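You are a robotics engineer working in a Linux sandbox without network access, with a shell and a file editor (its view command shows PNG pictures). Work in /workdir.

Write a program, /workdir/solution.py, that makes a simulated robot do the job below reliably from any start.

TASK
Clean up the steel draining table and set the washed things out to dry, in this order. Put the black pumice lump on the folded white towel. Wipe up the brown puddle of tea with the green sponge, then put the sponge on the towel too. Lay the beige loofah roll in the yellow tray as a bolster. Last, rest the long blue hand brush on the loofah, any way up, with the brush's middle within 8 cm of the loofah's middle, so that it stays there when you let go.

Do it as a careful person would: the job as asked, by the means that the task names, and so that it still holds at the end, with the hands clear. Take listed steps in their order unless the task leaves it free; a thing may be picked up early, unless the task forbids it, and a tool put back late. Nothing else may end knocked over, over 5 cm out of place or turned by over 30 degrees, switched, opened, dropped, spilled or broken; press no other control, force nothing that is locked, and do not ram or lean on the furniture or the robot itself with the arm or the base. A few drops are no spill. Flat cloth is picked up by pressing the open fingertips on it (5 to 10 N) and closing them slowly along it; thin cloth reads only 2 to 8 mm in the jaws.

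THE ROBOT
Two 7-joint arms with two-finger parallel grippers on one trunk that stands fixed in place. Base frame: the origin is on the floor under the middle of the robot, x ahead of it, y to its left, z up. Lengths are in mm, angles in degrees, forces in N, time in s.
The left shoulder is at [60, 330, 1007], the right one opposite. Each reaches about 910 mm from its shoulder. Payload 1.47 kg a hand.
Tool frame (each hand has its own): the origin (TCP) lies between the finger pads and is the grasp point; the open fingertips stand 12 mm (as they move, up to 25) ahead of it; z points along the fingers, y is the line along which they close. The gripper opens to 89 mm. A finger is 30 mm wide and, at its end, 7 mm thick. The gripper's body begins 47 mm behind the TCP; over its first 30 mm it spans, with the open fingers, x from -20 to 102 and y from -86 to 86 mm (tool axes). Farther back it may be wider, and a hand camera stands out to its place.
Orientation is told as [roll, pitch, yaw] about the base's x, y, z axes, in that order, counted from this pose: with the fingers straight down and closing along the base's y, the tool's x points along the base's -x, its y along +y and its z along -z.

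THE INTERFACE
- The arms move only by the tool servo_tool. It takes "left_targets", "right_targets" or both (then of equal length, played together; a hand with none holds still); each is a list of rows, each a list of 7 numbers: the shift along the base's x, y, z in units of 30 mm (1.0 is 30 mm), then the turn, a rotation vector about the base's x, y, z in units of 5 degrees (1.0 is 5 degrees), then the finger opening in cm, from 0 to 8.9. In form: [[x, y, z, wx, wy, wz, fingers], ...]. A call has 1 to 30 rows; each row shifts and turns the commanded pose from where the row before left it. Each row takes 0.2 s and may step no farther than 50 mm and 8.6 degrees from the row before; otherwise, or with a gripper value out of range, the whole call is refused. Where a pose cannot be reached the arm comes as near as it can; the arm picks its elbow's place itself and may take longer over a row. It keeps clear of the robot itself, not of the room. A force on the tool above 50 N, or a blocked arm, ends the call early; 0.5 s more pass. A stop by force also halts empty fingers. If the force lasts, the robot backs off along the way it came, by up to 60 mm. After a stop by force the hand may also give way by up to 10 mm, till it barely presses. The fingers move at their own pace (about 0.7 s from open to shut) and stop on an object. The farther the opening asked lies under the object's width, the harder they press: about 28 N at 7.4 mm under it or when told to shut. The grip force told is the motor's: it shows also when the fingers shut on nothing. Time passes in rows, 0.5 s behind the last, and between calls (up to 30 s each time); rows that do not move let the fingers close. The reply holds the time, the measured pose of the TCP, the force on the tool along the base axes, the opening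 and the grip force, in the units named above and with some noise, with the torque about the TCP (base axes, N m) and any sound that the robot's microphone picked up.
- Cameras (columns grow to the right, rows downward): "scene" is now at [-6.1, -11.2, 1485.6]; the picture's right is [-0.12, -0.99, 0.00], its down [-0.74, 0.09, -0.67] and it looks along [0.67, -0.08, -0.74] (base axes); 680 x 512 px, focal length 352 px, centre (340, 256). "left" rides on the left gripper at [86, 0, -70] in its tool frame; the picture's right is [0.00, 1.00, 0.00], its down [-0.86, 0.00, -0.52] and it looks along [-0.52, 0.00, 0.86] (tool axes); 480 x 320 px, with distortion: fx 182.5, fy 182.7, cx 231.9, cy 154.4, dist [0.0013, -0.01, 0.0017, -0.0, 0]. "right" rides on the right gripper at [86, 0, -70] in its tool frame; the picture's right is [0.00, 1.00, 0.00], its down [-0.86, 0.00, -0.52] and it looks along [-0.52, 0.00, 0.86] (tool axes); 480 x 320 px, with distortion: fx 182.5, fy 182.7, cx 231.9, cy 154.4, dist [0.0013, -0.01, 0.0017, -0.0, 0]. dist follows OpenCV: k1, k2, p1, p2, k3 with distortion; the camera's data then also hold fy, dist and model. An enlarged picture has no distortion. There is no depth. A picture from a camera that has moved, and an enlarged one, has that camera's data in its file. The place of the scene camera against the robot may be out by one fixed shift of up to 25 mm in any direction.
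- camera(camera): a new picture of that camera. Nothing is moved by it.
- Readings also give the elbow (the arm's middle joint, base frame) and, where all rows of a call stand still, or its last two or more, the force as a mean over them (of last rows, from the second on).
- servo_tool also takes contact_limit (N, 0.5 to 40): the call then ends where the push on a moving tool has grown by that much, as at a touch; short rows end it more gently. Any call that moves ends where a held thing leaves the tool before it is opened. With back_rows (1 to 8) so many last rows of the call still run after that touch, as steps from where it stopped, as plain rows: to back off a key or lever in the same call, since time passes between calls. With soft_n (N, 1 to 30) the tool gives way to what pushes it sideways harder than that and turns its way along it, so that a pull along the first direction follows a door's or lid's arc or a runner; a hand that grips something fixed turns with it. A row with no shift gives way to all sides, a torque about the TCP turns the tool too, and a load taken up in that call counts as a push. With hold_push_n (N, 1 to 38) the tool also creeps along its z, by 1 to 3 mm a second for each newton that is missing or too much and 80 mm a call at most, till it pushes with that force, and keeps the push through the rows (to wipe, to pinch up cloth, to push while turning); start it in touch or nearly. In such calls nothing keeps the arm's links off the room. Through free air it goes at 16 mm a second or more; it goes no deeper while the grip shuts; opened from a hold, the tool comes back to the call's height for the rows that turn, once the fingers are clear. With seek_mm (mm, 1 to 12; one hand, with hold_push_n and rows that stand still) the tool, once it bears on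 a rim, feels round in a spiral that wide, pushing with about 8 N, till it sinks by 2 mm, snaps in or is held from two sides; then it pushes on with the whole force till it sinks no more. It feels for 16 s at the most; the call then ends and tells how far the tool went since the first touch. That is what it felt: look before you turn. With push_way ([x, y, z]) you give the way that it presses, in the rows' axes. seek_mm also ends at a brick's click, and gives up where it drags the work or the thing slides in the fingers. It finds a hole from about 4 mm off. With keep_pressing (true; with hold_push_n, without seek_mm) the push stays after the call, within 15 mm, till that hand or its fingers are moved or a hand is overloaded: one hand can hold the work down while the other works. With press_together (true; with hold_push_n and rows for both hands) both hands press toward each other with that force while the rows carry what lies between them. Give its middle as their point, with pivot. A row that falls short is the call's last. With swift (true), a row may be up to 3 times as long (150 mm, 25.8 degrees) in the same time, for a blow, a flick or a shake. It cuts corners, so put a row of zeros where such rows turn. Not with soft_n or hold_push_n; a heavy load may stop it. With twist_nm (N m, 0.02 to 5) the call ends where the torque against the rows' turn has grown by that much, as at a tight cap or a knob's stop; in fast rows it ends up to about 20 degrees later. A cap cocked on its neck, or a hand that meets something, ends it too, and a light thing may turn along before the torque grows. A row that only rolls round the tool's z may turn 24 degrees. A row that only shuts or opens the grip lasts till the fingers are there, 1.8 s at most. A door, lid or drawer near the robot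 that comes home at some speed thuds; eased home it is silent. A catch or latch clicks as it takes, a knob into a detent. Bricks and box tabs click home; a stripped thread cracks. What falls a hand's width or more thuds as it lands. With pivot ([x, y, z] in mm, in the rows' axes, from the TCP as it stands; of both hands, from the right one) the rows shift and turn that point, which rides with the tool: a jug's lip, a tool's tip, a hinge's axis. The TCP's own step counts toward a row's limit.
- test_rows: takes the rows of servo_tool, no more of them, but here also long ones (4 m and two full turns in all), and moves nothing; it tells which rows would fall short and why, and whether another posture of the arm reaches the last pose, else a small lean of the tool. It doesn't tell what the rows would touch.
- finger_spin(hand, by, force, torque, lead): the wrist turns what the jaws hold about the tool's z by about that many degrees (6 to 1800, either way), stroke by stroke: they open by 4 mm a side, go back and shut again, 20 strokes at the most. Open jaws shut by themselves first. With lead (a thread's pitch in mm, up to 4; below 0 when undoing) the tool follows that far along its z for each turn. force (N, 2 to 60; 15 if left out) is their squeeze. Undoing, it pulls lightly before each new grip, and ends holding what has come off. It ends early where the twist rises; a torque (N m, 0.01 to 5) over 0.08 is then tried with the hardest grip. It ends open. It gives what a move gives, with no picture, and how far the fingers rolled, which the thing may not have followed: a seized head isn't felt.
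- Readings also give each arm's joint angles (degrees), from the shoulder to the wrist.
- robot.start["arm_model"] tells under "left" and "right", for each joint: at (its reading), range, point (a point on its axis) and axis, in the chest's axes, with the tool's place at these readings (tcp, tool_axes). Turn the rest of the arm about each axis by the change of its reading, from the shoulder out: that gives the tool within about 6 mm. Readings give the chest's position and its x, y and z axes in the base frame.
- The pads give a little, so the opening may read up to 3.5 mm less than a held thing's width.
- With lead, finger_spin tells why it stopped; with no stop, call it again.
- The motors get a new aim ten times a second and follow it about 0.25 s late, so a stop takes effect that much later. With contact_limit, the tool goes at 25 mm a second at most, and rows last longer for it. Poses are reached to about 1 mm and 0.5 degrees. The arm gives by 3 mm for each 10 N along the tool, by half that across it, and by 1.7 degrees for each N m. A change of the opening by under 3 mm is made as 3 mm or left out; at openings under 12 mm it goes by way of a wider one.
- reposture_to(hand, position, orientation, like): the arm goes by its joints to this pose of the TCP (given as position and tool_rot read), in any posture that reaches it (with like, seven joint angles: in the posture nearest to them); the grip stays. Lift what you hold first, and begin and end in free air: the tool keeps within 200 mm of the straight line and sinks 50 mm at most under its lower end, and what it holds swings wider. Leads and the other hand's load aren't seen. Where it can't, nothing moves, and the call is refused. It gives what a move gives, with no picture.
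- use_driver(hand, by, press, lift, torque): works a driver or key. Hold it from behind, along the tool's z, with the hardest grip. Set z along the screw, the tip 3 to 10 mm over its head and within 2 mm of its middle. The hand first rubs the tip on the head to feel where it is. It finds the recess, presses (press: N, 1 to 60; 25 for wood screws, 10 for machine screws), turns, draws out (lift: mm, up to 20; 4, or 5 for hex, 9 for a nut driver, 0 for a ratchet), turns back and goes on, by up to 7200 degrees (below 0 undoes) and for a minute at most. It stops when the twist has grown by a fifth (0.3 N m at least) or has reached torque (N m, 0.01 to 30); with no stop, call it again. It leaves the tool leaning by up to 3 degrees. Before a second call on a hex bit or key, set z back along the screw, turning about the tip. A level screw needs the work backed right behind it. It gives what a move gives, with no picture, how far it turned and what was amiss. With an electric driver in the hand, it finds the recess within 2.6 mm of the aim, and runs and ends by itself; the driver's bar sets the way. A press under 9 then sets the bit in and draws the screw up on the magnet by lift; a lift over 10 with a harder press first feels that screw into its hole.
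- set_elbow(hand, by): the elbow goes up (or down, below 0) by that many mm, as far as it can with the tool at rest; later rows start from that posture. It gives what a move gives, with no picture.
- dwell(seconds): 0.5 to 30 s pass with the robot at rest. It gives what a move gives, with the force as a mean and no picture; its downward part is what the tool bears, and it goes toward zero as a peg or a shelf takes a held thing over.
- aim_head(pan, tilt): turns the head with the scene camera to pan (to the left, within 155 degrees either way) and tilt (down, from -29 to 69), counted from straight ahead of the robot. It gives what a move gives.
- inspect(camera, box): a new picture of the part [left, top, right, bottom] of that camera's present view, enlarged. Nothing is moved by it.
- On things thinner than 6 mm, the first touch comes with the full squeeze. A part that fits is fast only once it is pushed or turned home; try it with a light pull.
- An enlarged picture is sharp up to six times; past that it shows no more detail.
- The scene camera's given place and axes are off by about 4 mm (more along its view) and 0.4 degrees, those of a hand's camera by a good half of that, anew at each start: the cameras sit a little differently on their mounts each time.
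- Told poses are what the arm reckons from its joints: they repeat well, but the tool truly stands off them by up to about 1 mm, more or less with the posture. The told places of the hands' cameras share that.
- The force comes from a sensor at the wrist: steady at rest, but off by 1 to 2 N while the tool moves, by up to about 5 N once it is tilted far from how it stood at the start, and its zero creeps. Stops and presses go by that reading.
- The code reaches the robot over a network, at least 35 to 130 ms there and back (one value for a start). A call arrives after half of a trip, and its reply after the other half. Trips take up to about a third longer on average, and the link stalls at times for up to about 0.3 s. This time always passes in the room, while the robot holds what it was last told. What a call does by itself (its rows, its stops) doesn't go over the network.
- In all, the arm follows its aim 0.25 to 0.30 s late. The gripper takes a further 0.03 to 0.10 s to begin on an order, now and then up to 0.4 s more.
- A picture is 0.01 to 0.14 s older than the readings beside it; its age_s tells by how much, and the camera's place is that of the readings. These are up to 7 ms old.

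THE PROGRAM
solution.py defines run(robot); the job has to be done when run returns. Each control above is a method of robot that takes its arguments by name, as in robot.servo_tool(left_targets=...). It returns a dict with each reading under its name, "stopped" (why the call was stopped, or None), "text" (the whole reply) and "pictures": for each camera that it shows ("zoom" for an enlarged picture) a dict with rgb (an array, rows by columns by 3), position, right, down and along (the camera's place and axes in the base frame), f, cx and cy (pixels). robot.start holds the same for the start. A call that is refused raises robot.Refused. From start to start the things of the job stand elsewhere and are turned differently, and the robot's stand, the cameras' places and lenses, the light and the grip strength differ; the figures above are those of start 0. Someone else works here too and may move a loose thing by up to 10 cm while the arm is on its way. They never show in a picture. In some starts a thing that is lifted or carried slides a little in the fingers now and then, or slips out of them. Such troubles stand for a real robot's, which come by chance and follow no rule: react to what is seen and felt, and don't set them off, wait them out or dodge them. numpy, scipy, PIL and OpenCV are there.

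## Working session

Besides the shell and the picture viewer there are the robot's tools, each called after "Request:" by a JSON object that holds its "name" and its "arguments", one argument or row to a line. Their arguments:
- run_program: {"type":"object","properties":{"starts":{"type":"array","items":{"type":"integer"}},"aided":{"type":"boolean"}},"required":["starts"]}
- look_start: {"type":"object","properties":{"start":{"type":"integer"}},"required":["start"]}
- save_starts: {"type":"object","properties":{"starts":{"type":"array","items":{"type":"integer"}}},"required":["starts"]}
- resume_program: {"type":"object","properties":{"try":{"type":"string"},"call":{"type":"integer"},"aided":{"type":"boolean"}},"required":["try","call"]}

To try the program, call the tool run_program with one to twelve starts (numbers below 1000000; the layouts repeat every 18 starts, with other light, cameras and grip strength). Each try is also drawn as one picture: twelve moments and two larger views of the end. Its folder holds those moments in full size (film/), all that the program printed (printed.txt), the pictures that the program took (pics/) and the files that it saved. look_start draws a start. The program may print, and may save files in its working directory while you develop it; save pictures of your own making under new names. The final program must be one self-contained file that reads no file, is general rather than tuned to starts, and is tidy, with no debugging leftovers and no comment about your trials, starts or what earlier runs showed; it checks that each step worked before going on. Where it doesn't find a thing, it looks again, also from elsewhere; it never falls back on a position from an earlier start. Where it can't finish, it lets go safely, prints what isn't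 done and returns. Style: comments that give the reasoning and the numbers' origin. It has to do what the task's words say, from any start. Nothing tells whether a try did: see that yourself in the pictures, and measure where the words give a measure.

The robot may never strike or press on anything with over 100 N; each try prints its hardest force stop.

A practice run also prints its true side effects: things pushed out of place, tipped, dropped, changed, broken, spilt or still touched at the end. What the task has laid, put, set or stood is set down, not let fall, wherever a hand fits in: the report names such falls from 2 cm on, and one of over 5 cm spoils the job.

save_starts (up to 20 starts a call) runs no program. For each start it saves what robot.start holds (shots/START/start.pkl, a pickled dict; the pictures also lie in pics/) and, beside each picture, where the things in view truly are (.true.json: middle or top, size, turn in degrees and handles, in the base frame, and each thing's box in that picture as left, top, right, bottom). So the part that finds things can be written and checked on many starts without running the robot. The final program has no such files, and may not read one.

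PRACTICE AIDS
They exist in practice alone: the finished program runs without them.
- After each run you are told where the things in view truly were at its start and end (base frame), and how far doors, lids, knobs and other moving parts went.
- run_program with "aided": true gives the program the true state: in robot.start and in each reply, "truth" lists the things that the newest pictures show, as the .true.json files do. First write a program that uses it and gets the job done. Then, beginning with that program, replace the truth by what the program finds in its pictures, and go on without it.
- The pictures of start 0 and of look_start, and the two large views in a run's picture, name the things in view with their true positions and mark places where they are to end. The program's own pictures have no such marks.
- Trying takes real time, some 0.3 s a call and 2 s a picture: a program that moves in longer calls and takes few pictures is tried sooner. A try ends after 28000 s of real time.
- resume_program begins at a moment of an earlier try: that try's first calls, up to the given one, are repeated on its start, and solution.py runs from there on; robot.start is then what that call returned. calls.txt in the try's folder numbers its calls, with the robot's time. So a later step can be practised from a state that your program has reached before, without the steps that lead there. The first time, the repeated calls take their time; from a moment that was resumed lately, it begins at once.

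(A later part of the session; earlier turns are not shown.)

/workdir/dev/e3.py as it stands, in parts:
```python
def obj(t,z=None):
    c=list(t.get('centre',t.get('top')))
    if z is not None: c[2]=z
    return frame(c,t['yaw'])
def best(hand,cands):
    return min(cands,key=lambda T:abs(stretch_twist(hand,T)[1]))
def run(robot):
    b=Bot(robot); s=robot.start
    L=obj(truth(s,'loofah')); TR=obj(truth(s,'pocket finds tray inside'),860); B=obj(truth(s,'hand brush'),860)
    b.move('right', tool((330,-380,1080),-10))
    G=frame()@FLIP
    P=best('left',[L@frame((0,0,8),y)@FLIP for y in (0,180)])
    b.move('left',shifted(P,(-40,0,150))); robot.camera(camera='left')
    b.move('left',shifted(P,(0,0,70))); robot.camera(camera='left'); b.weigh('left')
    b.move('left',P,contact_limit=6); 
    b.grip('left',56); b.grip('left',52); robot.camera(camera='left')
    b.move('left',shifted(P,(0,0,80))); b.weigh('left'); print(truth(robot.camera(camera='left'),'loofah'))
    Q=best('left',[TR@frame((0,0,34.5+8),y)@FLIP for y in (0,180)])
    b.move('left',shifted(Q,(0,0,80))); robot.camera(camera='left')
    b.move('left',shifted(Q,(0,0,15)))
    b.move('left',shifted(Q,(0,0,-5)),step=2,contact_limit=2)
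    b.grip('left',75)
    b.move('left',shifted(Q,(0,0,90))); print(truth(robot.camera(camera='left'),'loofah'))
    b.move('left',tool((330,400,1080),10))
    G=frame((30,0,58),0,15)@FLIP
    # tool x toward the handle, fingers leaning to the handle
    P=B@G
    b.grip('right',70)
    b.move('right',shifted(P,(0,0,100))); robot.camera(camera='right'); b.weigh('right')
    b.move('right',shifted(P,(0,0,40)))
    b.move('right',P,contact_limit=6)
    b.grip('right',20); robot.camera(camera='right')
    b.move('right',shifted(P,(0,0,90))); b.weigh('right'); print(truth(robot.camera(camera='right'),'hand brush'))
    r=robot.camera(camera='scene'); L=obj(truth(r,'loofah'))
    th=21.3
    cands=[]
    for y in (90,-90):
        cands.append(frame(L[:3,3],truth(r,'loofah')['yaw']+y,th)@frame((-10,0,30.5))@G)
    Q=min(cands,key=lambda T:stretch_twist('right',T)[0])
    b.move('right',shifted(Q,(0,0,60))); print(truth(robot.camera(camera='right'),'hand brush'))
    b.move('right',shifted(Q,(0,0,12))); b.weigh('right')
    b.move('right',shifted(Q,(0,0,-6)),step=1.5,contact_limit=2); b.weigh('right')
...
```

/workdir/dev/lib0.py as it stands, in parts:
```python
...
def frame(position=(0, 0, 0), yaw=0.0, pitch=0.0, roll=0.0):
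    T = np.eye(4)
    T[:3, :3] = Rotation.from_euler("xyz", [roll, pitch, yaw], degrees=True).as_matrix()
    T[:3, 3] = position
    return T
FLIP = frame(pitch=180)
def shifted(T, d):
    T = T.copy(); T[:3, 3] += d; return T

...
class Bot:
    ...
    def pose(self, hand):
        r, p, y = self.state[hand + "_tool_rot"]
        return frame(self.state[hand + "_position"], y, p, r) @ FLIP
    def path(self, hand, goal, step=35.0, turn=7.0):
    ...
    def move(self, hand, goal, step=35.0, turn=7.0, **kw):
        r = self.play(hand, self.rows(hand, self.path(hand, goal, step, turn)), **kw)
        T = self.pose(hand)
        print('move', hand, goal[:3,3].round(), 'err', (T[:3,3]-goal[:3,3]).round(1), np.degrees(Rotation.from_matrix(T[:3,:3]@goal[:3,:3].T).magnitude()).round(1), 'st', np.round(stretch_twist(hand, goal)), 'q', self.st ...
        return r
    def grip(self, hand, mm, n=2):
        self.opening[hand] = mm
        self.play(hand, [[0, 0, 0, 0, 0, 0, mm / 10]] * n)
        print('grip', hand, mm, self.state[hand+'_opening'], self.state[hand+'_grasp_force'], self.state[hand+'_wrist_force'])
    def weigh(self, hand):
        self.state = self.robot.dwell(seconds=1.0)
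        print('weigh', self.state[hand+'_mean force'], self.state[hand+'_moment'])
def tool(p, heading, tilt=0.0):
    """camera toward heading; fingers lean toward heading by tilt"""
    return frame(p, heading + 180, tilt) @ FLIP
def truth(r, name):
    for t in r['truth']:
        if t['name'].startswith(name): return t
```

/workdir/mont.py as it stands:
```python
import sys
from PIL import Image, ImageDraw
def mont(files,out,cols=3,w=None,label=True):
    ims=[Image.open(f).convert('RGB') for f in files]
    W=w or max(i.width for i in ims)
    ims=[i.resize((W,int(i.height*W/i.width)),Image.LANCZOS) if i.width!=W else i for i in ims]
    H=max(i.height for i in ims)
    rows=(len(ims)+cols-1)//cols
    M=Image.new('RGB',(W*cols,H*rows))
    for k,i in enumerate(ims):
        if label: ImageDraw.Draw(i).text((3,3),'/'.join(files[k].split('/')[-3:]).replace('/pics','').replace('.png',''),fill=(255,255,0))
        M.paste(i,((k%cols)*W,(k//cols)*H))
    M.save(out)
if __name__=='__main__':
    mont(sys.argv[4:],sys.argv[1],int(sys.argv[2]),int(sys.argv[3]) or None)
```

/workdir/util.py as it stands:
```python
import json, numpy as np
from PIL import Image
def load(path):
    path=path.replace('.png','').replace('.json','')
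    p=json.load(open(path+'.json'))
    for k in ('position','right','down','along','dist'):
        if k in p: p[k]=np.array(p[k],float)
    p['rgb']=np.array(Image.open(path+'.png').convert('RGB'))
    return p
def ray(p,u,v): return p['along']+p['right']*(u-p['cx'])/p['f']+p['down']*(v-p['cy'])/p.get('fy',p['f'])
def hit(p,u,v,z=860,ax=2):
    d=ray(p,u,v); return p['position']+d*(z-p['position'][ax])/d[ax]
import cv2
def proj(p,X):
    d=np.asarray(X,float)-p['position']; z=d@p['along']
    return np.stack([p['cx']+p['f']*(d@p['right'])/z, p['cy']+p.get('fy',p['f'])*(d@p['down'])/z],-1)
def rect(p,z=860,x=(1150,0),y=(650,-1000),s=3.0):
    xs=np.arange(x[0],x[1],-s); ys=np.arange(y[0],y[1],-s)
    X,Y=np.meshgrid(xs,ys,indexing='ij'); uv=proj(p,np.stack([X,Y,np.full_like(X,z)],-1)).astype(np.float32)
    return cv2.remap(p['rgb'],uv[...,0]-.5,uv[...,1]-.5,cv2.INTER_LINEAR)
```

View /workdir/runs/005_start13/film.png

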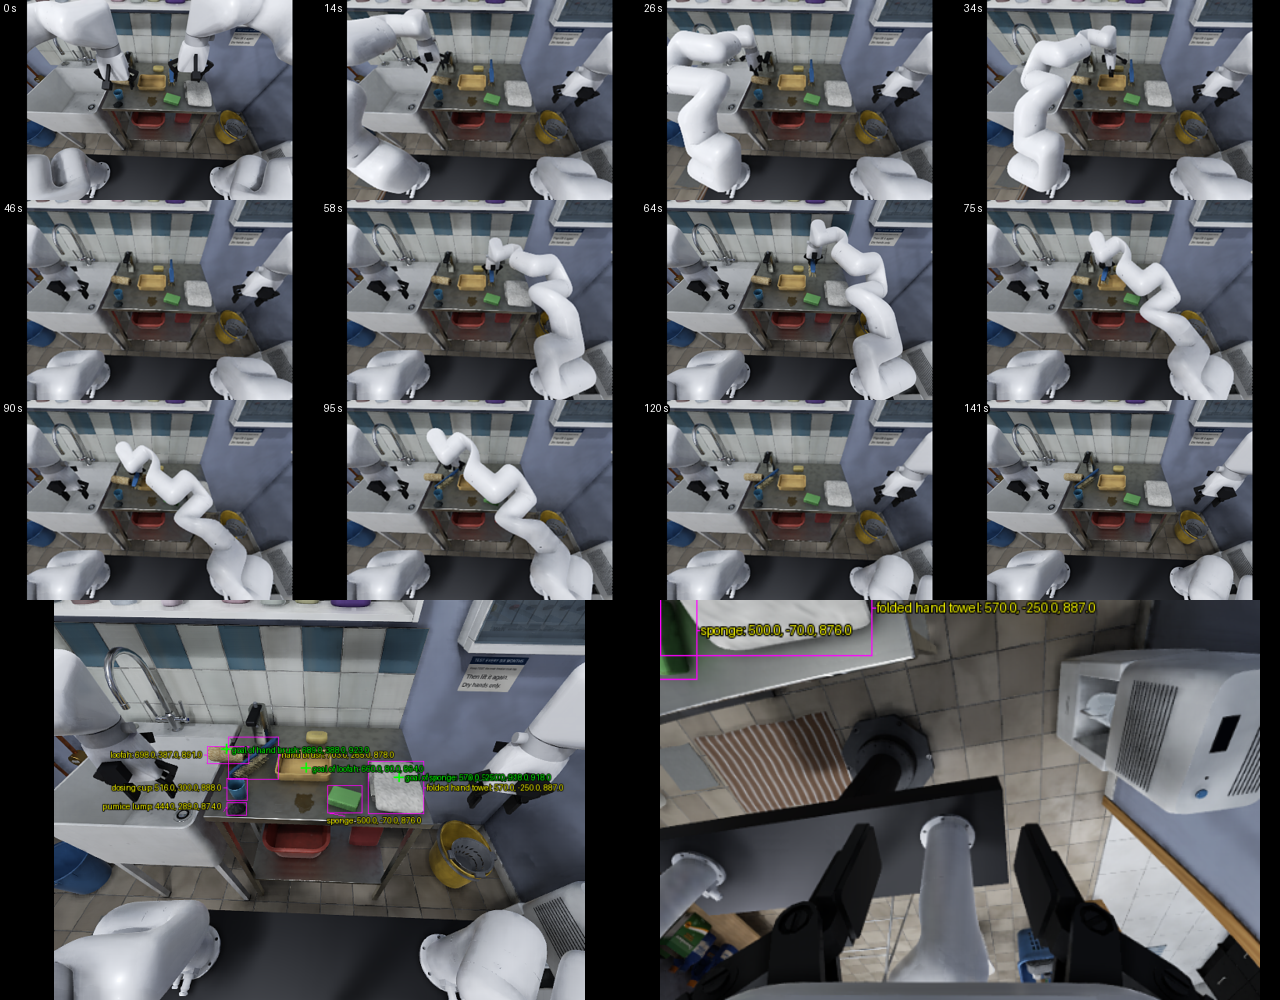

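```bash
cd /workdir; cat > dev/e4.py <<'EOF'
def run(robot):
    b=Bot(robot); s=robot.start
    def shot(c,h):
        p=robot.camera(camera='scene')['pictures']['scene']
        d=np.array(c)-p['position']; z=d@p['along']; u=p['cx']+p['f']*(d@p['right'])/z; v=p['cy']+p['f']*(d@p['down'])/z
        w=p['f']*h/z
        robot.inspect(camera='scene',box=[int(u-w),int(v-w*.75),int(u+w),int(v+w*.75)])
        print(b.pose('right').round(3).tolist(), b.state['right_joint angles'])
    b.move('left', tool((330,420,1080),10))
    # hand lying level, seen from above
    b.move('right', tool((700,-60,1100),20,70))
    shot((620,-90,1130),220)
    b.grip('right',36)
    shot((620,-90,1130),220)
    b.grip('right',89)
    b.move('right', tool((700,-60,1100),20,70)@frame(yaw=90))
    shot((620,-90,1130),220)
    b.move('right', tool((330,-380,1080),-10))
    b.move('left', tool((760,160,1060),-70,0))
    robot.camera(camera='left')
    b.move('left', tool((740,200,1100),-20,20))
    print(robot.camera(camera='left')['truth'])
    b.move('left', tool((330,420,1080),10))
    shot((811,280,940),170)
EOF
cat dev/lib0.py dev/e4.py > solution.py
```

```text
(no output)
```

Request:
{"name": "run_program", "arguments": {
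  "starts": [13],
  "aided": true
}}

```text
start 13: the program ran to its end; ended at 42 s after 21 calls; force stops 0; side effects: none; picture: runs/006_start13/film.png
truly, at the start (base frame, mm): pumice lump middle [444.0, 289.0, 874.0], turned -61.0 degrees; folded hand towel middle [570.0, -250.0, 887.0], turned 180.0 degrees; sponge middle [500.0, -70.0, 876.0]; loofah middle [664.0, 321.0, 891.0], turned 77.0 degrees; pocket finds tray inside top [660.0, 80.0, 864.0], turned -90.0 degrees; hand brush middle [781.0, -70.0, 899.0], turned 180.0 degrees; dosing cup middle [516.0, 300.0, 888.0], turned 180.0 degrees; pocket finds tray middle [660.0, 80.0, 880.0], turned -90.0 degrees
truly, at the end (base frame, mm): pumice lump middle [444.0, 289.0, 874.0], turned -61.0 degrees; folded hand towel middle [570.0, -250.0, 887.0], turned 180.0 degrees; sponge middle [500.0, -70.0, 876.0]; loofah middle [664.0, 321.0, 891.0], turned 77.0 degrees; pocket finds tray inside top [660.0, 80.0, 864.0], turned -90.0 degrees; hand brush middle [781.0, -70.0, 899.0], turned 180.0 degrees; dosing cup middle [516.0, 300.0, 888.0], turned 180.0 degrees
truly, parts that move: sensor soap dispenser pump rod slides from 0 (shut) to 13 (open) mm: -0 at the start, -0 to -0 on the way, -0 at the end; sensor soap dispenser power button slides from 0 (shut) to 3 (open) mm: -0 at the start, -0 to -0 on the way, -0 at the end
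': -61.0, 'tilt': 0, 'foot_top_z': [860.0, 888.0]}, {'name': 'folded hand towel', 'centre': [570.0, -250.0, 887.0], 'size': [238.0, 176.0, 55.0], 'yaw': 180.0, 'tilt': 0, 'foot_top_z': [850.0, 923.0]}, {'name': 'sponge', 'centre': [500.0, -70.0, 876.0], 'corners': [[514.0, -129.0, 874.0], [548.0, -34.0, 878.0], [486.0, -12.0, 878.0], [452.0, -106.0, 878.0]], 'top_z': 892.0}, {'name': 'loofah', 'centre': [664.0, 321.0, 891.0], 'size': [151.0, 61.0, 61.0], 'yaw': 77.0, 'tilt': 0, 'foot_top_z': [860.0, 921.0]}, {'name': 'pocket finds tray inside', 'top': [660.0, 80.0, 864.0], 'size': [176.0, 116.0], 'yaw': -90.0}, {'name': 'hand brush', 'centre': [781.0, -70.0, 899.0], 'size': [284.0, 36.0, 78.0], 'yaw': 180.0, 'tilt': 0, 'foot_top_z': [860.0, 938.0], 'handles': [[865.0, -70.0, 923.0]]}, {'name': 'sensor soap dispenser pump rod', 'centre': [836.0, 280.0, 1026.0], 'handles': [[836.0, 280.0, 1036.0]], 'moves': 'slides', 'axis': [0.0, 0.0, -1.0], 'now': -0.0, 'shut_open': [0.0, 13.0]}, {'name': 'sensor soap dispenser', 'centre': [811.0, 280.0, 938.0], 'size': [76.0, 159.0, 156.0], 'yaw': -90.0, 'tilt': 0, 'foot_top_z': [860.0, 1016.0]}, {'name': 'pocket finds tray', 'centre': [660.0, 80.0, 880.0], 'size': [200.0, 140.0, 40.0], 'yaw': -90.0, 'tilt': 0, 'foot_top_z': [860.0, 900.0]}, {'name': 'laundry soap', 'centre': [846.0, 40.0, 878.0], 'size': [95.0, 59.0, 36.0], 'yaw': -90.0, 'tilt': 0, 'foot_top_z': [860.0, 896.0]}, {'name': 'dosing cup', 'centre': [516.0, 300.0, 888.0], 'size': [60.0, 57.0, 55.0], 'yaw': 180.0, 'tilt': 0, 'foot_top_z': [860.0, 915.0]}, {'name': 'white vinegar bottle', 'centre': [919.0, 179.0, 1454.0], 'size': [80.0, 80.0, 268.0], 'yaw': -86.0, 'tilt': 0, 'foot_top_z': [1320.0, 1588.0]}, {'name': 'wool wash bottle', 'centre': [930.0, 299.0, 1439.0], 'size':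 [89.0, 58.0, 238.0], 'yaw': -96.0, 'tilt': 0, 'foot_top_z': [1320.0, 1558.0]}, {'name': 'cream scourer bottle', 'centre': [935.0, 73.0, 1422.0], 'size': [76.0, 42.0, 205.0], 'yaw': -94.0, 'tilt': 0, 'foot_top_z': [1320.0, 1525.0]}, {'name': 'stain spray bottle', 'centre': [880.0, 480.0, 1419.0], 'size': [72.0, 50.0, 198.0], 'yaw': 0.0, 'tilt': 0, 'foot_top_z': [1320.0, 1518.0]}]
move left [ 330.  420. 1080.] err [-0.8 -0.3 -0.2] 0.1 st [382.  -8.] q [-4.5, -38.7, -9.4, 131.5, -5.9, 86.8, -1.6] F [-0.1, 0.1, 0.3] open 88.8 0.0
[[0.985, -0.175, 0.002, 329.6], [-0.175, -0.984, 0.003, -380.3], [0.002, -0.003, -1.0, 1079.1], [0.0, 0.0, 0.0, 1.0]] [37.5, -49.1, -29.3, 131.5, -21.6, 93.3, 26.1]
```

```bash
cd /workdir; grep '^\[\[' runs/006_start13/printed.txt; ls runs/006_start13/pics/*.png; python3 -c "
from util import *
import ast,glob
L=[ast.literal_eval(l[:l.index(']]')+2]) for l in open('runs/006_start13/printed.txt') if l.startswith('[[')]
Z=sorted(glob.glob('runs/006_start13/pics/*zoom.png'))
out=[]
for k,ax in ((0,1),(1,1),(2,0)):
    T=np.array(L[k]); p=load(Z[k])
    S,W=np.meshgrid(np.arange(-130,130,.4),np.arange(-260,40,.4))
    P=T[:3,3]+S[...,None]*T[:3,ax]+W[...,None]*T[:3,2]
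    uv=proj(p,P).astype(np.float32); im=cv2.remap(p['rgb'],uv[...,0]-.5,uv[...,1]-.5,cv2.INTER_LINEAR)
    for s in range(-120,130,40): cv2.line(im,(int((s+130)*2.5),0),(int((s+130)*2.5),750),(255,255,0),1); cv2.putText(im,str(s),(int((s+130)*2.5),12),0,.4,(255,0,0))
    for z in range(-240,40,40): cv2.line(im,(0,int((260+z)*2.5)),(650,int((260+z)*2.5)),(255,255,0),1); cv2.putText(im,str(z),(0,int((260+z)*2.5)),0,.4,(255,0,0))
    out.append(im)
    print(T[:3,:3].T@(p['position']-T[:3,3]))
Image.fromarray(np.hstack(out)).save('v/b.png')
"; python3 mont.py v/a.png 3 600 $(ls runs/006_start13/pics/*{zoom,left}.png | grep -v 000_)
```

```text
[[0.325, 0.342, 0.882, 700.0], [0.118, -0.94, 0.321, -60.1], [0.938, -0.001, -0.345, 1102.0], [0.0, 0.0, 0.0, 1.0]] [68.7, 27.1, -64.7, 108.1, -51.5, -25.7, 68.1]
[[0.324, 0.342, 0.882, 700.2], [0.116, -0.94, 0.321, -60.6], [0.939, -0.002, -0.344, 1102.1], [0.0, 0.0, 0.0, 1.0]] [68.6, 27.1, -64.6, 108.1, -51.5, -25.7, 68.1]
[[0.342, -0.324, 0.882, 700.1], [-0.94, -0.12, 0.32, -59.7], [0.002, -0.938, -0.345, 1099.1], [0.0, 0.0, 0.0, 1.0]] [52.7, 17.6, -36.1, 114.9, -16.0, -20.4, 113.9]
[[0.985, -0.175, 0.002, 329.6], [-0.175, -0.984, 0.003, -380.3], [0.002, -0.003, -1.0, 1079.1], [0.0, 0.0, 0.0, 1.0]] [37.5, -49.1, -29.3, 131.5, -21.6, 93.3, 26.1]
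runs/006_start13/pics/000_left.png
runs/006_start13/pics/000_right.png
runs/006_start13/pics/000_scene.png
runs/006_start13/pics/007_scene.png
runs/006_start13/pics/008_zoom.png
runs/006_start13/pics/010_scene.png
runs/006_start13/pics/011_zoom.png
runs/006_start13/pics/015_scene.png
runs/006_start13/pics/016_zoom.png
runs/006_start13/pics/020_left.png
runs/006_start13/pics/023_left.png
runs/006_start13/pics/025_scene.png
runs/006_start13/pics/026_zoom.png
[ 133.6098 -303.0946 -735.1995]
[ 134.4687 -304.0126 -734.8012]
[-301.5136 -137.0746 -736.5125]
```

View /workdir/v/b.png

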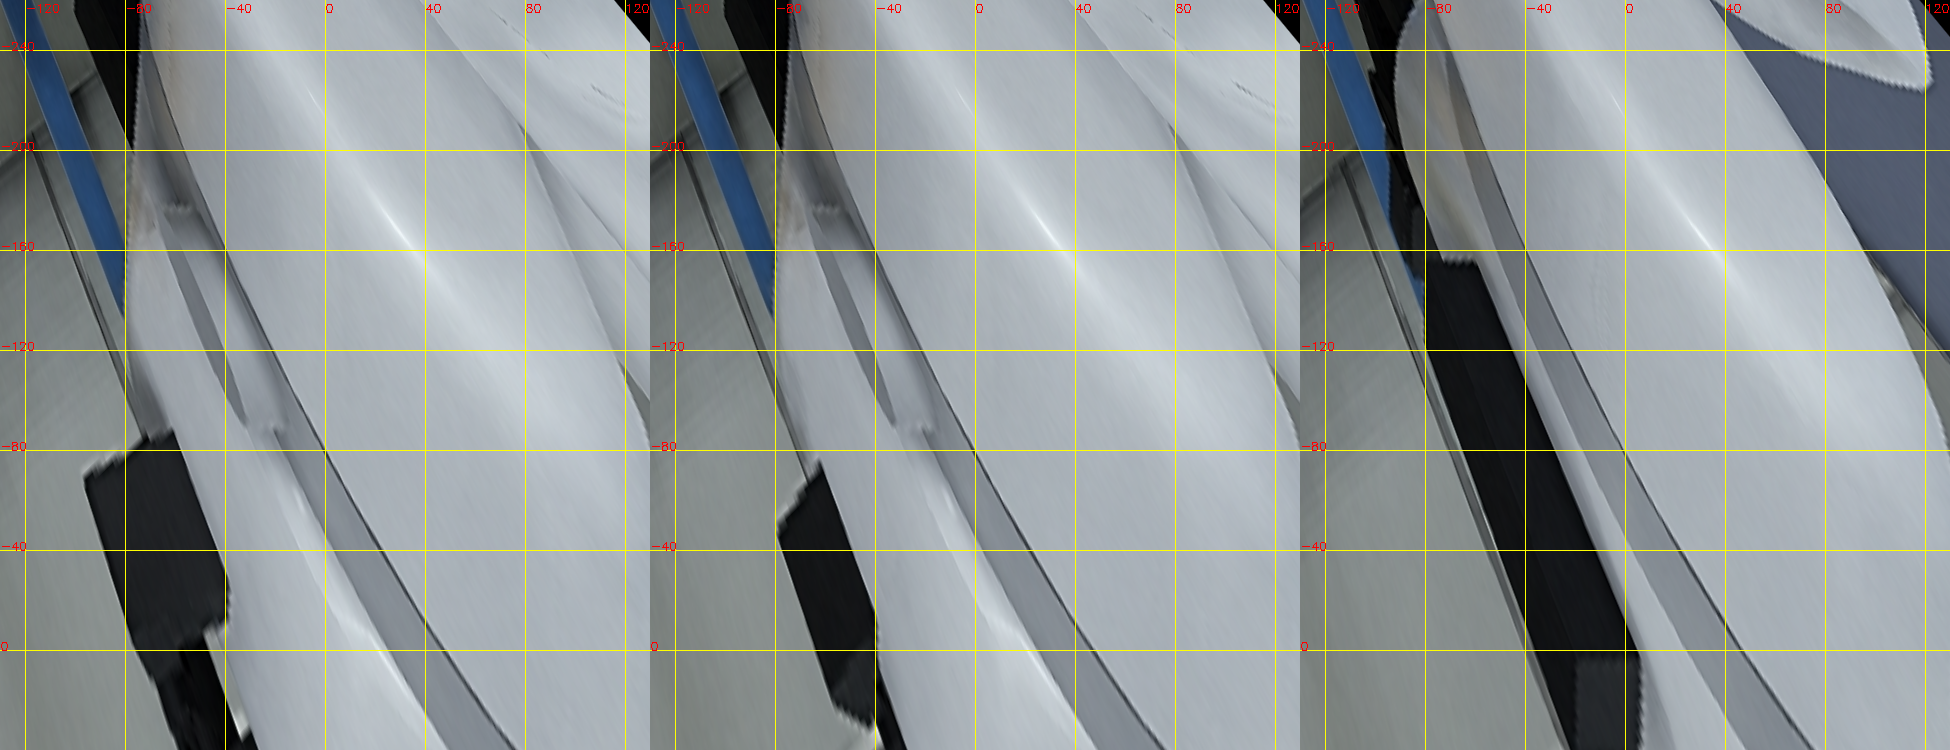

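View /workdir/v/a.png

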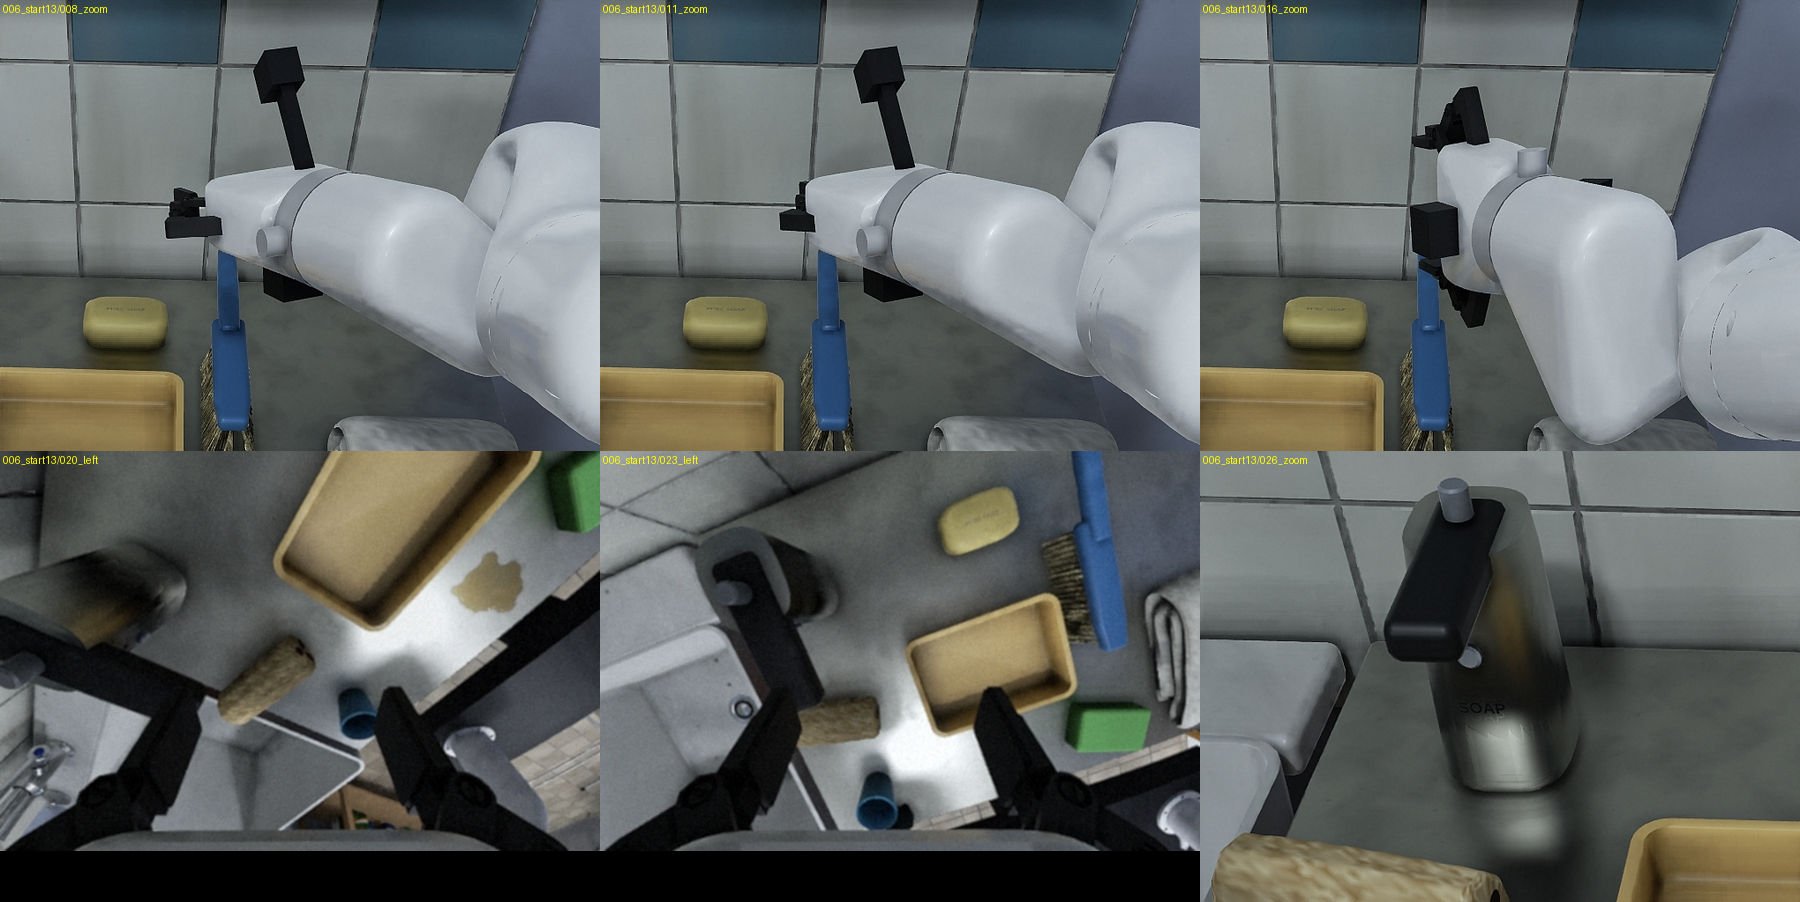

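```bash
cd /workdir; cat > /tmp/hm.py <<'EOF'
import sys; sys.path.insert(0,'/workdir'); sys.path.insert(0,'/workdir/dev')
from util import *
from lib0 import *
out=[]
for f,T,ax in (('runs/003_start1/pics/023_scene',frame((501.5,298.8,1049.5),90.1)@FLIP,0),('runs/003_start1/pics/023_scene',frame((499.7,-20.4,1049.8),180)@FLIP,1),('shots/9/pics/000_scene',frame((363,-145.5,1130.5))@FLIP,1)):
    p=load(f)
    S,W=np.meshgrid(np.arange(-130,130,.4),np.arange(-300,40,.4))
    P=T[:3,3]+S[...,None]*T[:3,ax]+W[...,None]*T[:3,2]
    uv=proj(p,P).astype(np.float32); im=cv2.remap(p['rgb'],uv[...,0]-.5,uv[...,1]-.5,cv2.INTER_CUBIC)
    for s in range(-120,130,40): cv2.line(im,(int((s+130)*2.5),0),(int((s+130)*2.5),850),(255,255,0),1); cv2.putText(im,str(s),(int((s+130)*2.5),12),0,.4,(255,0,0))
    for z in range(-280,40,40): cv2.line(im,(0,int((300+z)*2.5)),(650,int((300+z)*2.5)),(255,255,0),1); cv2.putText(im,str(z),(0,int((300+z)*2.5)),0,.4,(255,0,0))
    out.append(im)
    print(T[:3,:3].T@(p['position']-T[:3,3]))
Image.fromarray(np.hstack(out)).save('v/b.png')
EOF
python3 /tmp/hm.py
```

```text
[ 288.1202634   504.30363257 -441.5       ]
[-502.   -30.2 -441.2]
[ 359.7  132.7 -370.7]
```

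View /workdir/v/b.png

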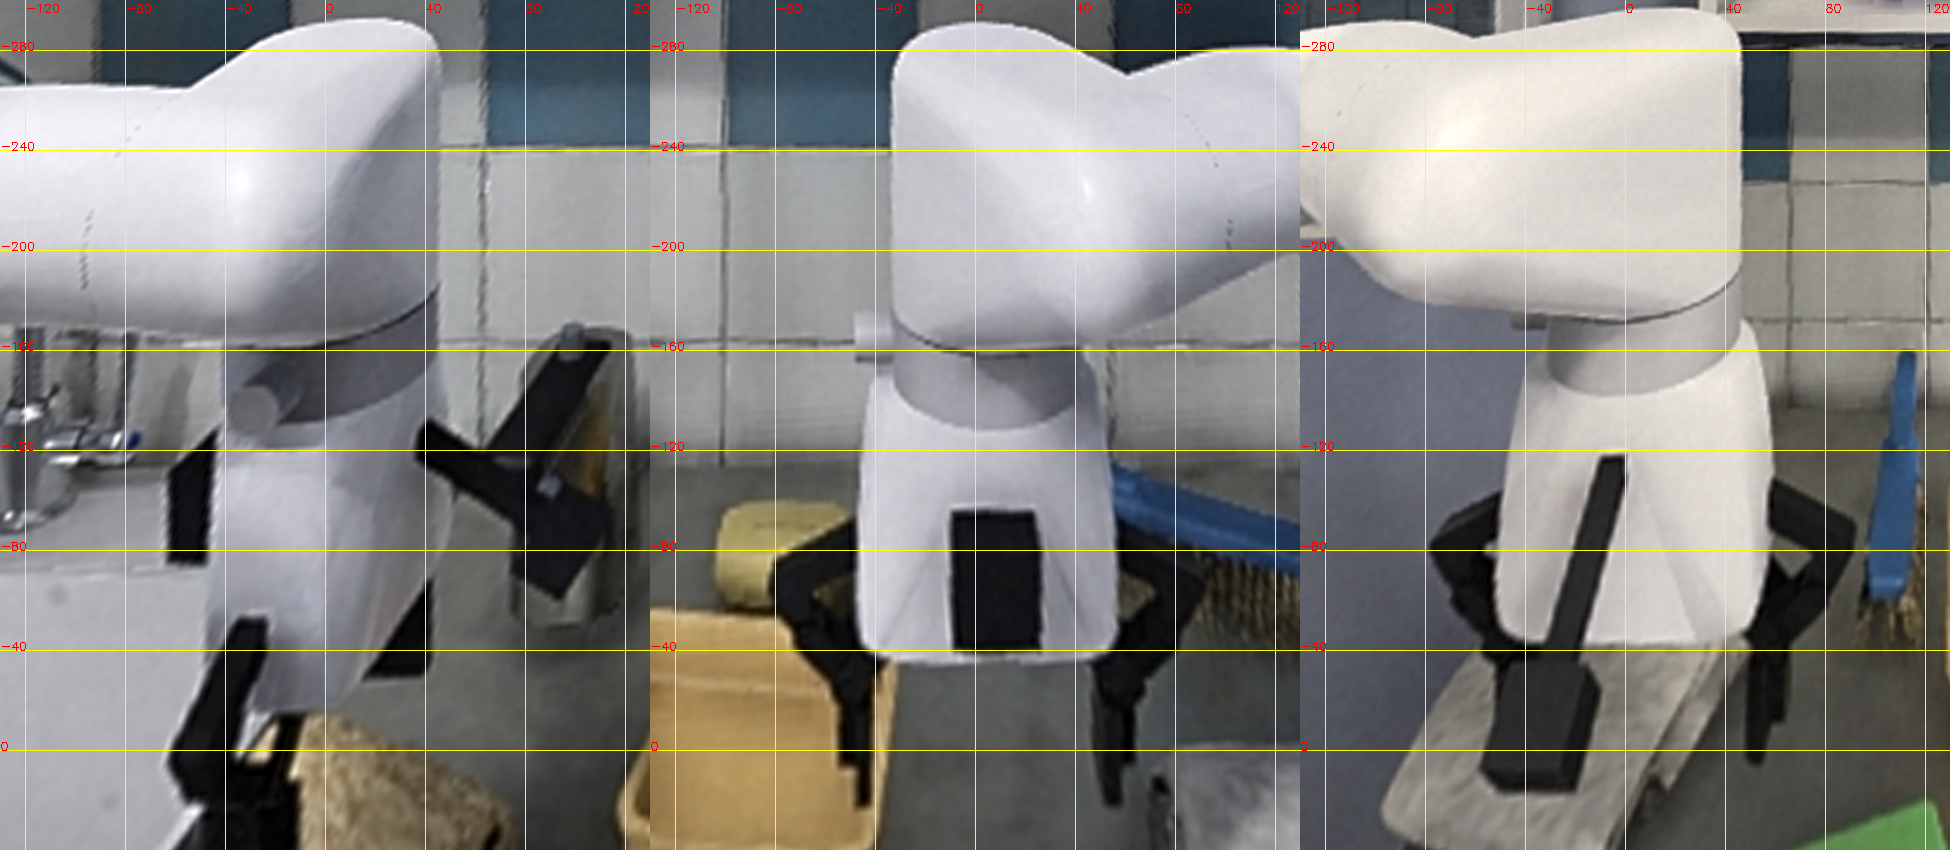

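```bash
cd /workdir; python3 - <<'EOF'
s=open('dev/e3.py').read()
s=s.replace("P=best('left',[L@frame((0,0,8),y)@FLIP for y in (0,180)])","P=L@frame(roll=20)@frame((0,0,8),0)@FLIP; print(P.round(2))")
s=s.replace("b.move('left',shifted(P,(-40,0,150))); robot.camera(camera='left')","b.move('left',P@frame((0,0,-150))); robot.camera(camera='left')")
s=s.replace("b.move('left',shifted(P,(0,0,70))); robot.camera(camera='left'); b.weigh('left')","b.move('left',P@frame((0,0,-70))); robot.camera(camera='left'); b.weigh('left')")
s=s.replace("b.move('left',shifted(P,(0,0,80))); b.weigh('left')","b.move('left',P@frame((0,0,-90))); b.weigh('left')")
s=s.replace("    b.move('left',P,contact_limit=6); \n","    if b.move('left',P,contact_limit=6): return\n")
s=s.replace("Q=best('left',[TR@frame((0,0,34.5+8),y)@FLIP for y in (0,180)])","Q=TR@frame((0,0,34.5+8),180)@FLIP")
s=s.replace("    r=robot.camera(camera='scene'); L=obj(truth(r,'loofah'))","    r=robot.camera(camera='scene'); L=obj(truth(r,'loofah')); print(L[:3,3])")
open('dev/e3.py','w').write(s)
EOF
cat dev/lib0.py dev/e3.py > solution.py; python3 -c "
import sys; sys.path.insert(0,'dev')
from lib0 import *
print((frame((664,321,891),77)@frame(roll=20)@FLIP).round(2))"
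```

```text
[[-2.20e-01 -9.20e-01 -3.30e-01  6.64e+02]
 [-9.70e-01  2.10e-01  8.00e-02  3.21e+02]
 [-0.00e+00  3.40e-01 -9.40e-01  8.91e+02]
 [ 0.00e+00  0.00e+00  0.00e+00  1.00e+00]]
```

```bash
cd /workdir; sed -i 's/frame(roll=20)/frame(roll=-20)/' dev/e3.py; cat dev/lib0.py dev/e3.py > solution.py
```

```text
(no output)
```

Request:
{"name": "run_program", "arguments": {
  "starts": [13],
  "aided": true
}}

```text
start 13: the program ran to its end; ended at 118 s after 49 calls; force stops 0; side effects: none; picture: runs/007_start13/film.png
truly, at the start (base frame, mm): pumice lump middle [444.0, 289.0, 874.0], turned -61.0 degrees; folded hand towel middle [570.0, -250.0, 887.0], turned 180.0 degrees; sponge middle [500.0, -70.0, 876.0]; loofah middle [664.0, 321.0, 891.0], turned 77.0 degrees; pocket finds tray inside top [660.0, 80.0, 864.0], turned -90.0 degrees; hand brush middle [781.0, -70.0, 899.0], turned 180.0 degrees; dosing cup middle [516.0, 300.0, 888.0], turned 180.0 degrees; pocket finds tray middle [660.0, 80.0, 880.0], turned -90.0 degrees
truly, at the end (base frame, mm): pumice lump middle [444.0, 289.0, 874.0], turned -61.0 degrees; folded hand towel middle [570.0, -250.0, 887.0], turned 180.0 degrees; sponge middle [500.0, -70.0, 876.0]; loofah middle [666.0, 81.0, 895.0], turned 92.0 degrees; hand brush middle [593.0, 89.0, 908.0], turned -179.0 degrees; dosing cup middle [516.0, 300.0, 888.0], turned 180.0 degrees
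truly, parts that move: sensor soap dispenser power button slides from 0 (shut) to 3 (open) mm: -0 at the start, -0 to -0 on the way, -0 at the end; sensor soap dispenser pump rod slides from 0 (shut) to 13 (open) mm: -0 at the start, -0 to -0 on the way, -0 at the end; tap spout turns from 0 (shut) to 60 (open) degrees: 0 at the start, 0 to 0 on the way, 0 at the end; cold tap turns from 0 (shut) to 85 (open) degrees: -0 at the start, -0 to -0 on the way, -0 at the end
011.0]]}
[661.  82. 895.]
move right [ 610.   83. 1030.] err [-0.  -0.4  0.8] 0.3 st [545. -43.] q [41.0, 23.0, 2.3, 87.4, -35.0, 47.1, 63.0] F [-2.0, 0.6, -1.7] open 36.0 28.1
{'name': 'hand brush', 'centre': [645.0, 82.0, 1024.0], 'size': [284.0, 36.0, 78.0], 'yaw': 179.0, 'tilt': 21, 'foot_top_z': [936.0, 1111.0], 'handles': [[716.0, 80.0, 1076.0]]}
move right [610.  83. 982.] err [-0.  -0.6 -0.3] 0.3 st [530. -45.] q [41.4, 25.1, 1.0, 91.9, -38.1, 41.3, 67.5] F [-2.2, 0.9, -1.2] open 36.0 28.0
weigh [-2.17, 0.68, -1.64] [-0.08, -0.22, -0.05]
  STOP stopped in row 13 (right hand): the force on the tool changed by as much as was asked; the commanded pose now lies on the row's line, as far along as the tool got
move right [610.  83. 964.] err [0.2 0.1 6.6] 0.3 st [526. -46.] q [41.8, 26.0, 0.6, 92.2, -39.1, 40.6, 68.5] F [-2.3, 0.7, -1.2] open 36.0 28.3
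weigh [-2.22, 0.69, -1.56] [-0.06, -0.22, -0.04]
{'name': 'hand brush', 'centre': [646.0, 82.0, 963.0], 'size': [284.0, 36.0, 78.0], 'yaw': 179.0, 'tilt': 21, 'foot_top_z': [876.0, 1051.0], 'handles': [[716.0, 81.0, 1016.0]]} {'name': 'loofah', 'centre': [661.0, 82.0, 895.0], 'size': [151.0, 61.0, 61.0], 'yaw': 90.0, 'tilt': 18, 'foot_top_z': [856.0, 934.0]}
grip right 70 70.0 0.0 [-2.2, 0.7, 0.5]
{'name': 'hand brush', 'centre': [593.0, 89.0, 908.0], 'size': [284.0, 36.0, 78.0], 'yaw': -179.0, 'tilt': 5, 'foot_top_z': [859.0, 958.0], 'handles': [[676.0, 92.0, 938.0]]} {'name': 'loofah', 'centre': [666.0, 81.0, 895.0], 'size': [151.0, 61.0, 61.0], 'yaw': 92.0, 'tilt': 14, 'foot_top_z': [858.0, 932.0]}
move right [ 563.   84. 1035.] err [-0.   0.  -0.2] 0.3 st [518. -45.] q [44.1, 16.6, 2.6, 95.3, -37.2, 48.2, 68.0] F [-2.1, 0.7, 0.4] open 70.0 0.2
move right [ 330. -380. 1080.] err [-1.  -0.6  0.1] 0.5 st [377.   0.] q [26.3, -45.6, -23.4, 132.1, -16.3, 90.6, 19.0] F [0.0, -0.1, 0.0] open 70.0 0.0
{'name': 'hand brush', 'centre': [593.0, 89.0, 908.0], 'size': [284.0, 36.0, 78.0], 'yaw': -179.0, 'tilt': 5, 'foot_top_z': [859.0, 958.0], 'handles': [[676.0, 92.0, 938.0]]} {'name': 'loofah', 'centre': [666.0, 81.0, 895.0], 'size': [151.0, 61.0, 61.0], 'yaw': 92.0, 'tilt': 14, 'foot_top_z': [858.0, 932.0]}
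{'name': 'hand brush', 'centre': [593.0, 89.0, 908.0], 'size': [284.0, 36.0, 78.0], 'yaw': -179.0, 'tilt': 5, 'foot_top_z': [859.0, 958.0], 'handles': [[676.0, 92.0, 938.0]]} {'name': 'loofah', 'centre': [666.0, 81.0, 895.0], 'size': [151.0, 61.0, 61.0], 'yaw': 92.0, 'tilt': 14, 'foot_top_z': [858.0, 932.0]}
```

```bash
cd /workdir; d=$(ls -d runs/* | tail -1); cut -c1-330 $d/printed.txt | head -36 | sed "s/'size': [^]]*], //g; s/\.0//g"
```

```text
move right [ 330. -380. 1080.] err [ 1.3  0.  -1.5] 0.2 st [377.   0.] q [-1.4, -39.7, -6, 132.5, -3.9, 87.3, 4.2] F [0, 0.2, 0] open 88.8 0.1
[[-2.2000e-01 -9.2000e-01  3.3000e-01  6.6133e+02]
 [-9.7000e-01  2.1000e-01 -8000e-02  3.2162e+02]
 [-0000e+00 -3.4000e-01 -9.4000e-01  8.9852e+02]
 [ 0000e+00  0000e+00  0000e+00  1000e+00]]
move left [ 611.  333. 1039.] err [0.5 0.6 0.5] 0.4 st [ 464. -104.] q [32.2, -0.3, -34.3, 111.7, 6.7, 49.3, -108.3] F [-0.1, 0.7, 0.5] open 88.8 0.1
move left [638. 327. 964.] err [-0.2 -0.1 -0.5] 0.3 st [ 455. -104.] q [30.1, 9.7, -32.4, 113.9, 15.5, 39.4, -114.7] F [0, 0.8, 0] open 88.8 0.1
weigh [-09, 0.72, 0.11] [-07, 02, -01]
move left [661. 322. 899.] err [-0.   0.3 -0.2] 0.3 st [ 458. -104.] q [28.2, 20.2, -30.2, 112.3, 26.7, 32.9, -121.8] F [-0.4, 0.7, -0.3] open 88.8 0.1
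grip left 56 61.2 18.7 [-0.3, 0.6, 0.4]
grip left 52 61.2 27 [-0.3, 0.4, 0.6]
move left [631. 329. 983.] err [0.4 0.1 0.5] 0.4 st [ 456. -104.] q [31.9, 7, -34.2, 113.8, 13.1, 41.4, -113] F [-0.1, 0.6, -0.6] open 61.2 27
weigh [-0.24, 0.64, -0.38] [-07, 0, 0]
{'name': 'loofah', 'centre': [634, 327, 976], 'yaw': 76, 'tilt': 1, 'foot_top_z': [944, 1007]}
move left [660.  80. 982.] err [-0.7  0.  -0.1] 0.4 st [616. -67.] q [37.1, 40.4, -25.7, 60.2, 16.8, 82.5, -75.1] F [-0.1, 0.1, -0.2] open 61.2 27.5
move left [660.  80. 918.] err [ 0.3  0.  -0.1] 0.2 st [595. -67.] q [39.6, 41.9, -27, 69.1, 18.3, 73.2, -76.5] F [-0.1, 0.3, -0.2] open 61.2 27.5
  STOP stopped in row 11 (left hand): the force on the tool changed by as much as was asked; the commanded pose now lies on the row's line, as far along as the tool got
move left [660.  80. 898.] err [ 0.8 -0.1  7.1] 0.2 st [590. -67.] q [39.5, 42.4, -26.5, 70.3, 18.4, 71.5, -76.6] F [-0.3, 0, 0.8] open 61.2 27.2
grip left 75 74.8 0 [-0.4, 0.2, 0.2]
move left [660.  80. 992.] err [-0.3  0.   0.8] 0.2 st [619. -67.] q [36.8, 40.9, -25.7, 57.6, 16.5, 84.6, -75] F [-0.2, 0.4, -0.2] open 74.8 0.1
{'name': 'loofah', 'centre': [661, 82, 895], 'yaw': 89, 'tilt': 18, 'foot_top_z': [856, 934]}
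move left [ 330.  400. 1080.] err [-0.1  0.4 -0.7] 0.2 st [379.  -5.] q [27.4, -46, -26.5, 131.4, -18.7, 91.1, 17.9] F [-0.3, 0.5, 0.2] open 74.8 0.1
grip right 70 70 0 [-0.1, -0.2, 0]
move right [ 751.  -70. 1018.] err [ 0.1 -0.5 -0.9] 0.1 st [648. -21.] q [20.4, 56.3, 7.7, 28.1, -12.6, 82.3, 24.1] F [-1.2, 0, 0.1] open 70 0
weigh [-15, 07, 0.26] [0, -0.16, 01]
move right [751. -70. 958.] err [ 0.1 -0.2  0. ] 0.2 st [629. -22.] q [18.4, 49, 8.1, 50.8, -12.9, 67.1, 26.7] F [-0.9, 0.3, 0.4] open 70 0
move right [751. -70. 918.] err [-0.1  0.1 -0.6] 0.4 st [619. -22.] q [17.9, 48.7, 7.8, 58.1, -13.5, 59.9, 27.5] F [-1.2, 0.4, 0.1] open 70 0.1
grip right 20 36 28.4 [-0.7, -0.1, 0.6]
move right [ 751.  -70. 1008.] err [ 0.   1.3 -0.4] 0.1 st [644. -21.] q [20.1, 53.5, 7.4, 34.8, -12.2, 78.5, 24.8] F [-1, 0.2, -2.4] open 36 27.4
weigh [-0.87, 0.19, -2.2] [-02, -0.15, 0]
{'name': 'hand brush', 'centre': [781, -70, 988], 'yaw': 180, 'tilt': 0, 'foot_top_z': [948, 1028], 'handles': [[866, -71, 1011]]}
[661.  82. 895.]
move right [ 610.   83. 1030.] err [-0.  -0.4  0.8] 0.3 st [545. -43.] q [41, 23, 2.3, 87.4, -35, 47.1, 63] F [-2, 0.6, -1.7] open 36 28.1
{'name': 'hand brush', 'centre': [645, 82, 1024], 'yaw': 179, 'tilt': 21, 'foot_top_z': [936, 1111], 'handles': [[716, 80, 1076]]}
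move right [610.  83. 982.] err [-0.  -0.6 -0.3] 0.3 st [530. -45.] q [41.4, 25.1, 1, 91.9, -38.1, 41.3, 67.5] F [-2.2, 0.9, -1.2] open 36 28
weigh [-2.17, 0.68, -1.64] [-08, -0.22, -05]
```

```bash
cd /workdir; d=runs/007_start13; ls $d/pics/*.png | tr '\n' ' '; python3 mont.py v/a.png 3 640 $(ls $d/pics/*.png | tail -6) $(ls $d/pics/*left.png | tail -3)
```

```text
runs/007_start13/pics/000_left.png runs/007_start13/pics/000_right.png runs/007_start13/pics/000_scene.png runs/007_start13/pics/005_left.png runs/007_start13/pics/008_left.png runs/007_start13/pics/014_left.png runs/007_start13/pics/018_left.png runs/007_start13/pics/020_left.png runs/007_start13/pics/026_left.png runs/007_start13/pics/032_right.png runs/007_start13/pics/038_right.png runs/007_start13/pics/042_right.png runs/007_start13/pics/043_scene.png runs/007_start13/pics/045_right.png runs/007_start13/pics/052_right.png runs/007_start13/pics/054_right.png runs/007_start13/pics/058_zoom.png runs/007_start13/pics/061_zoom.png 
```

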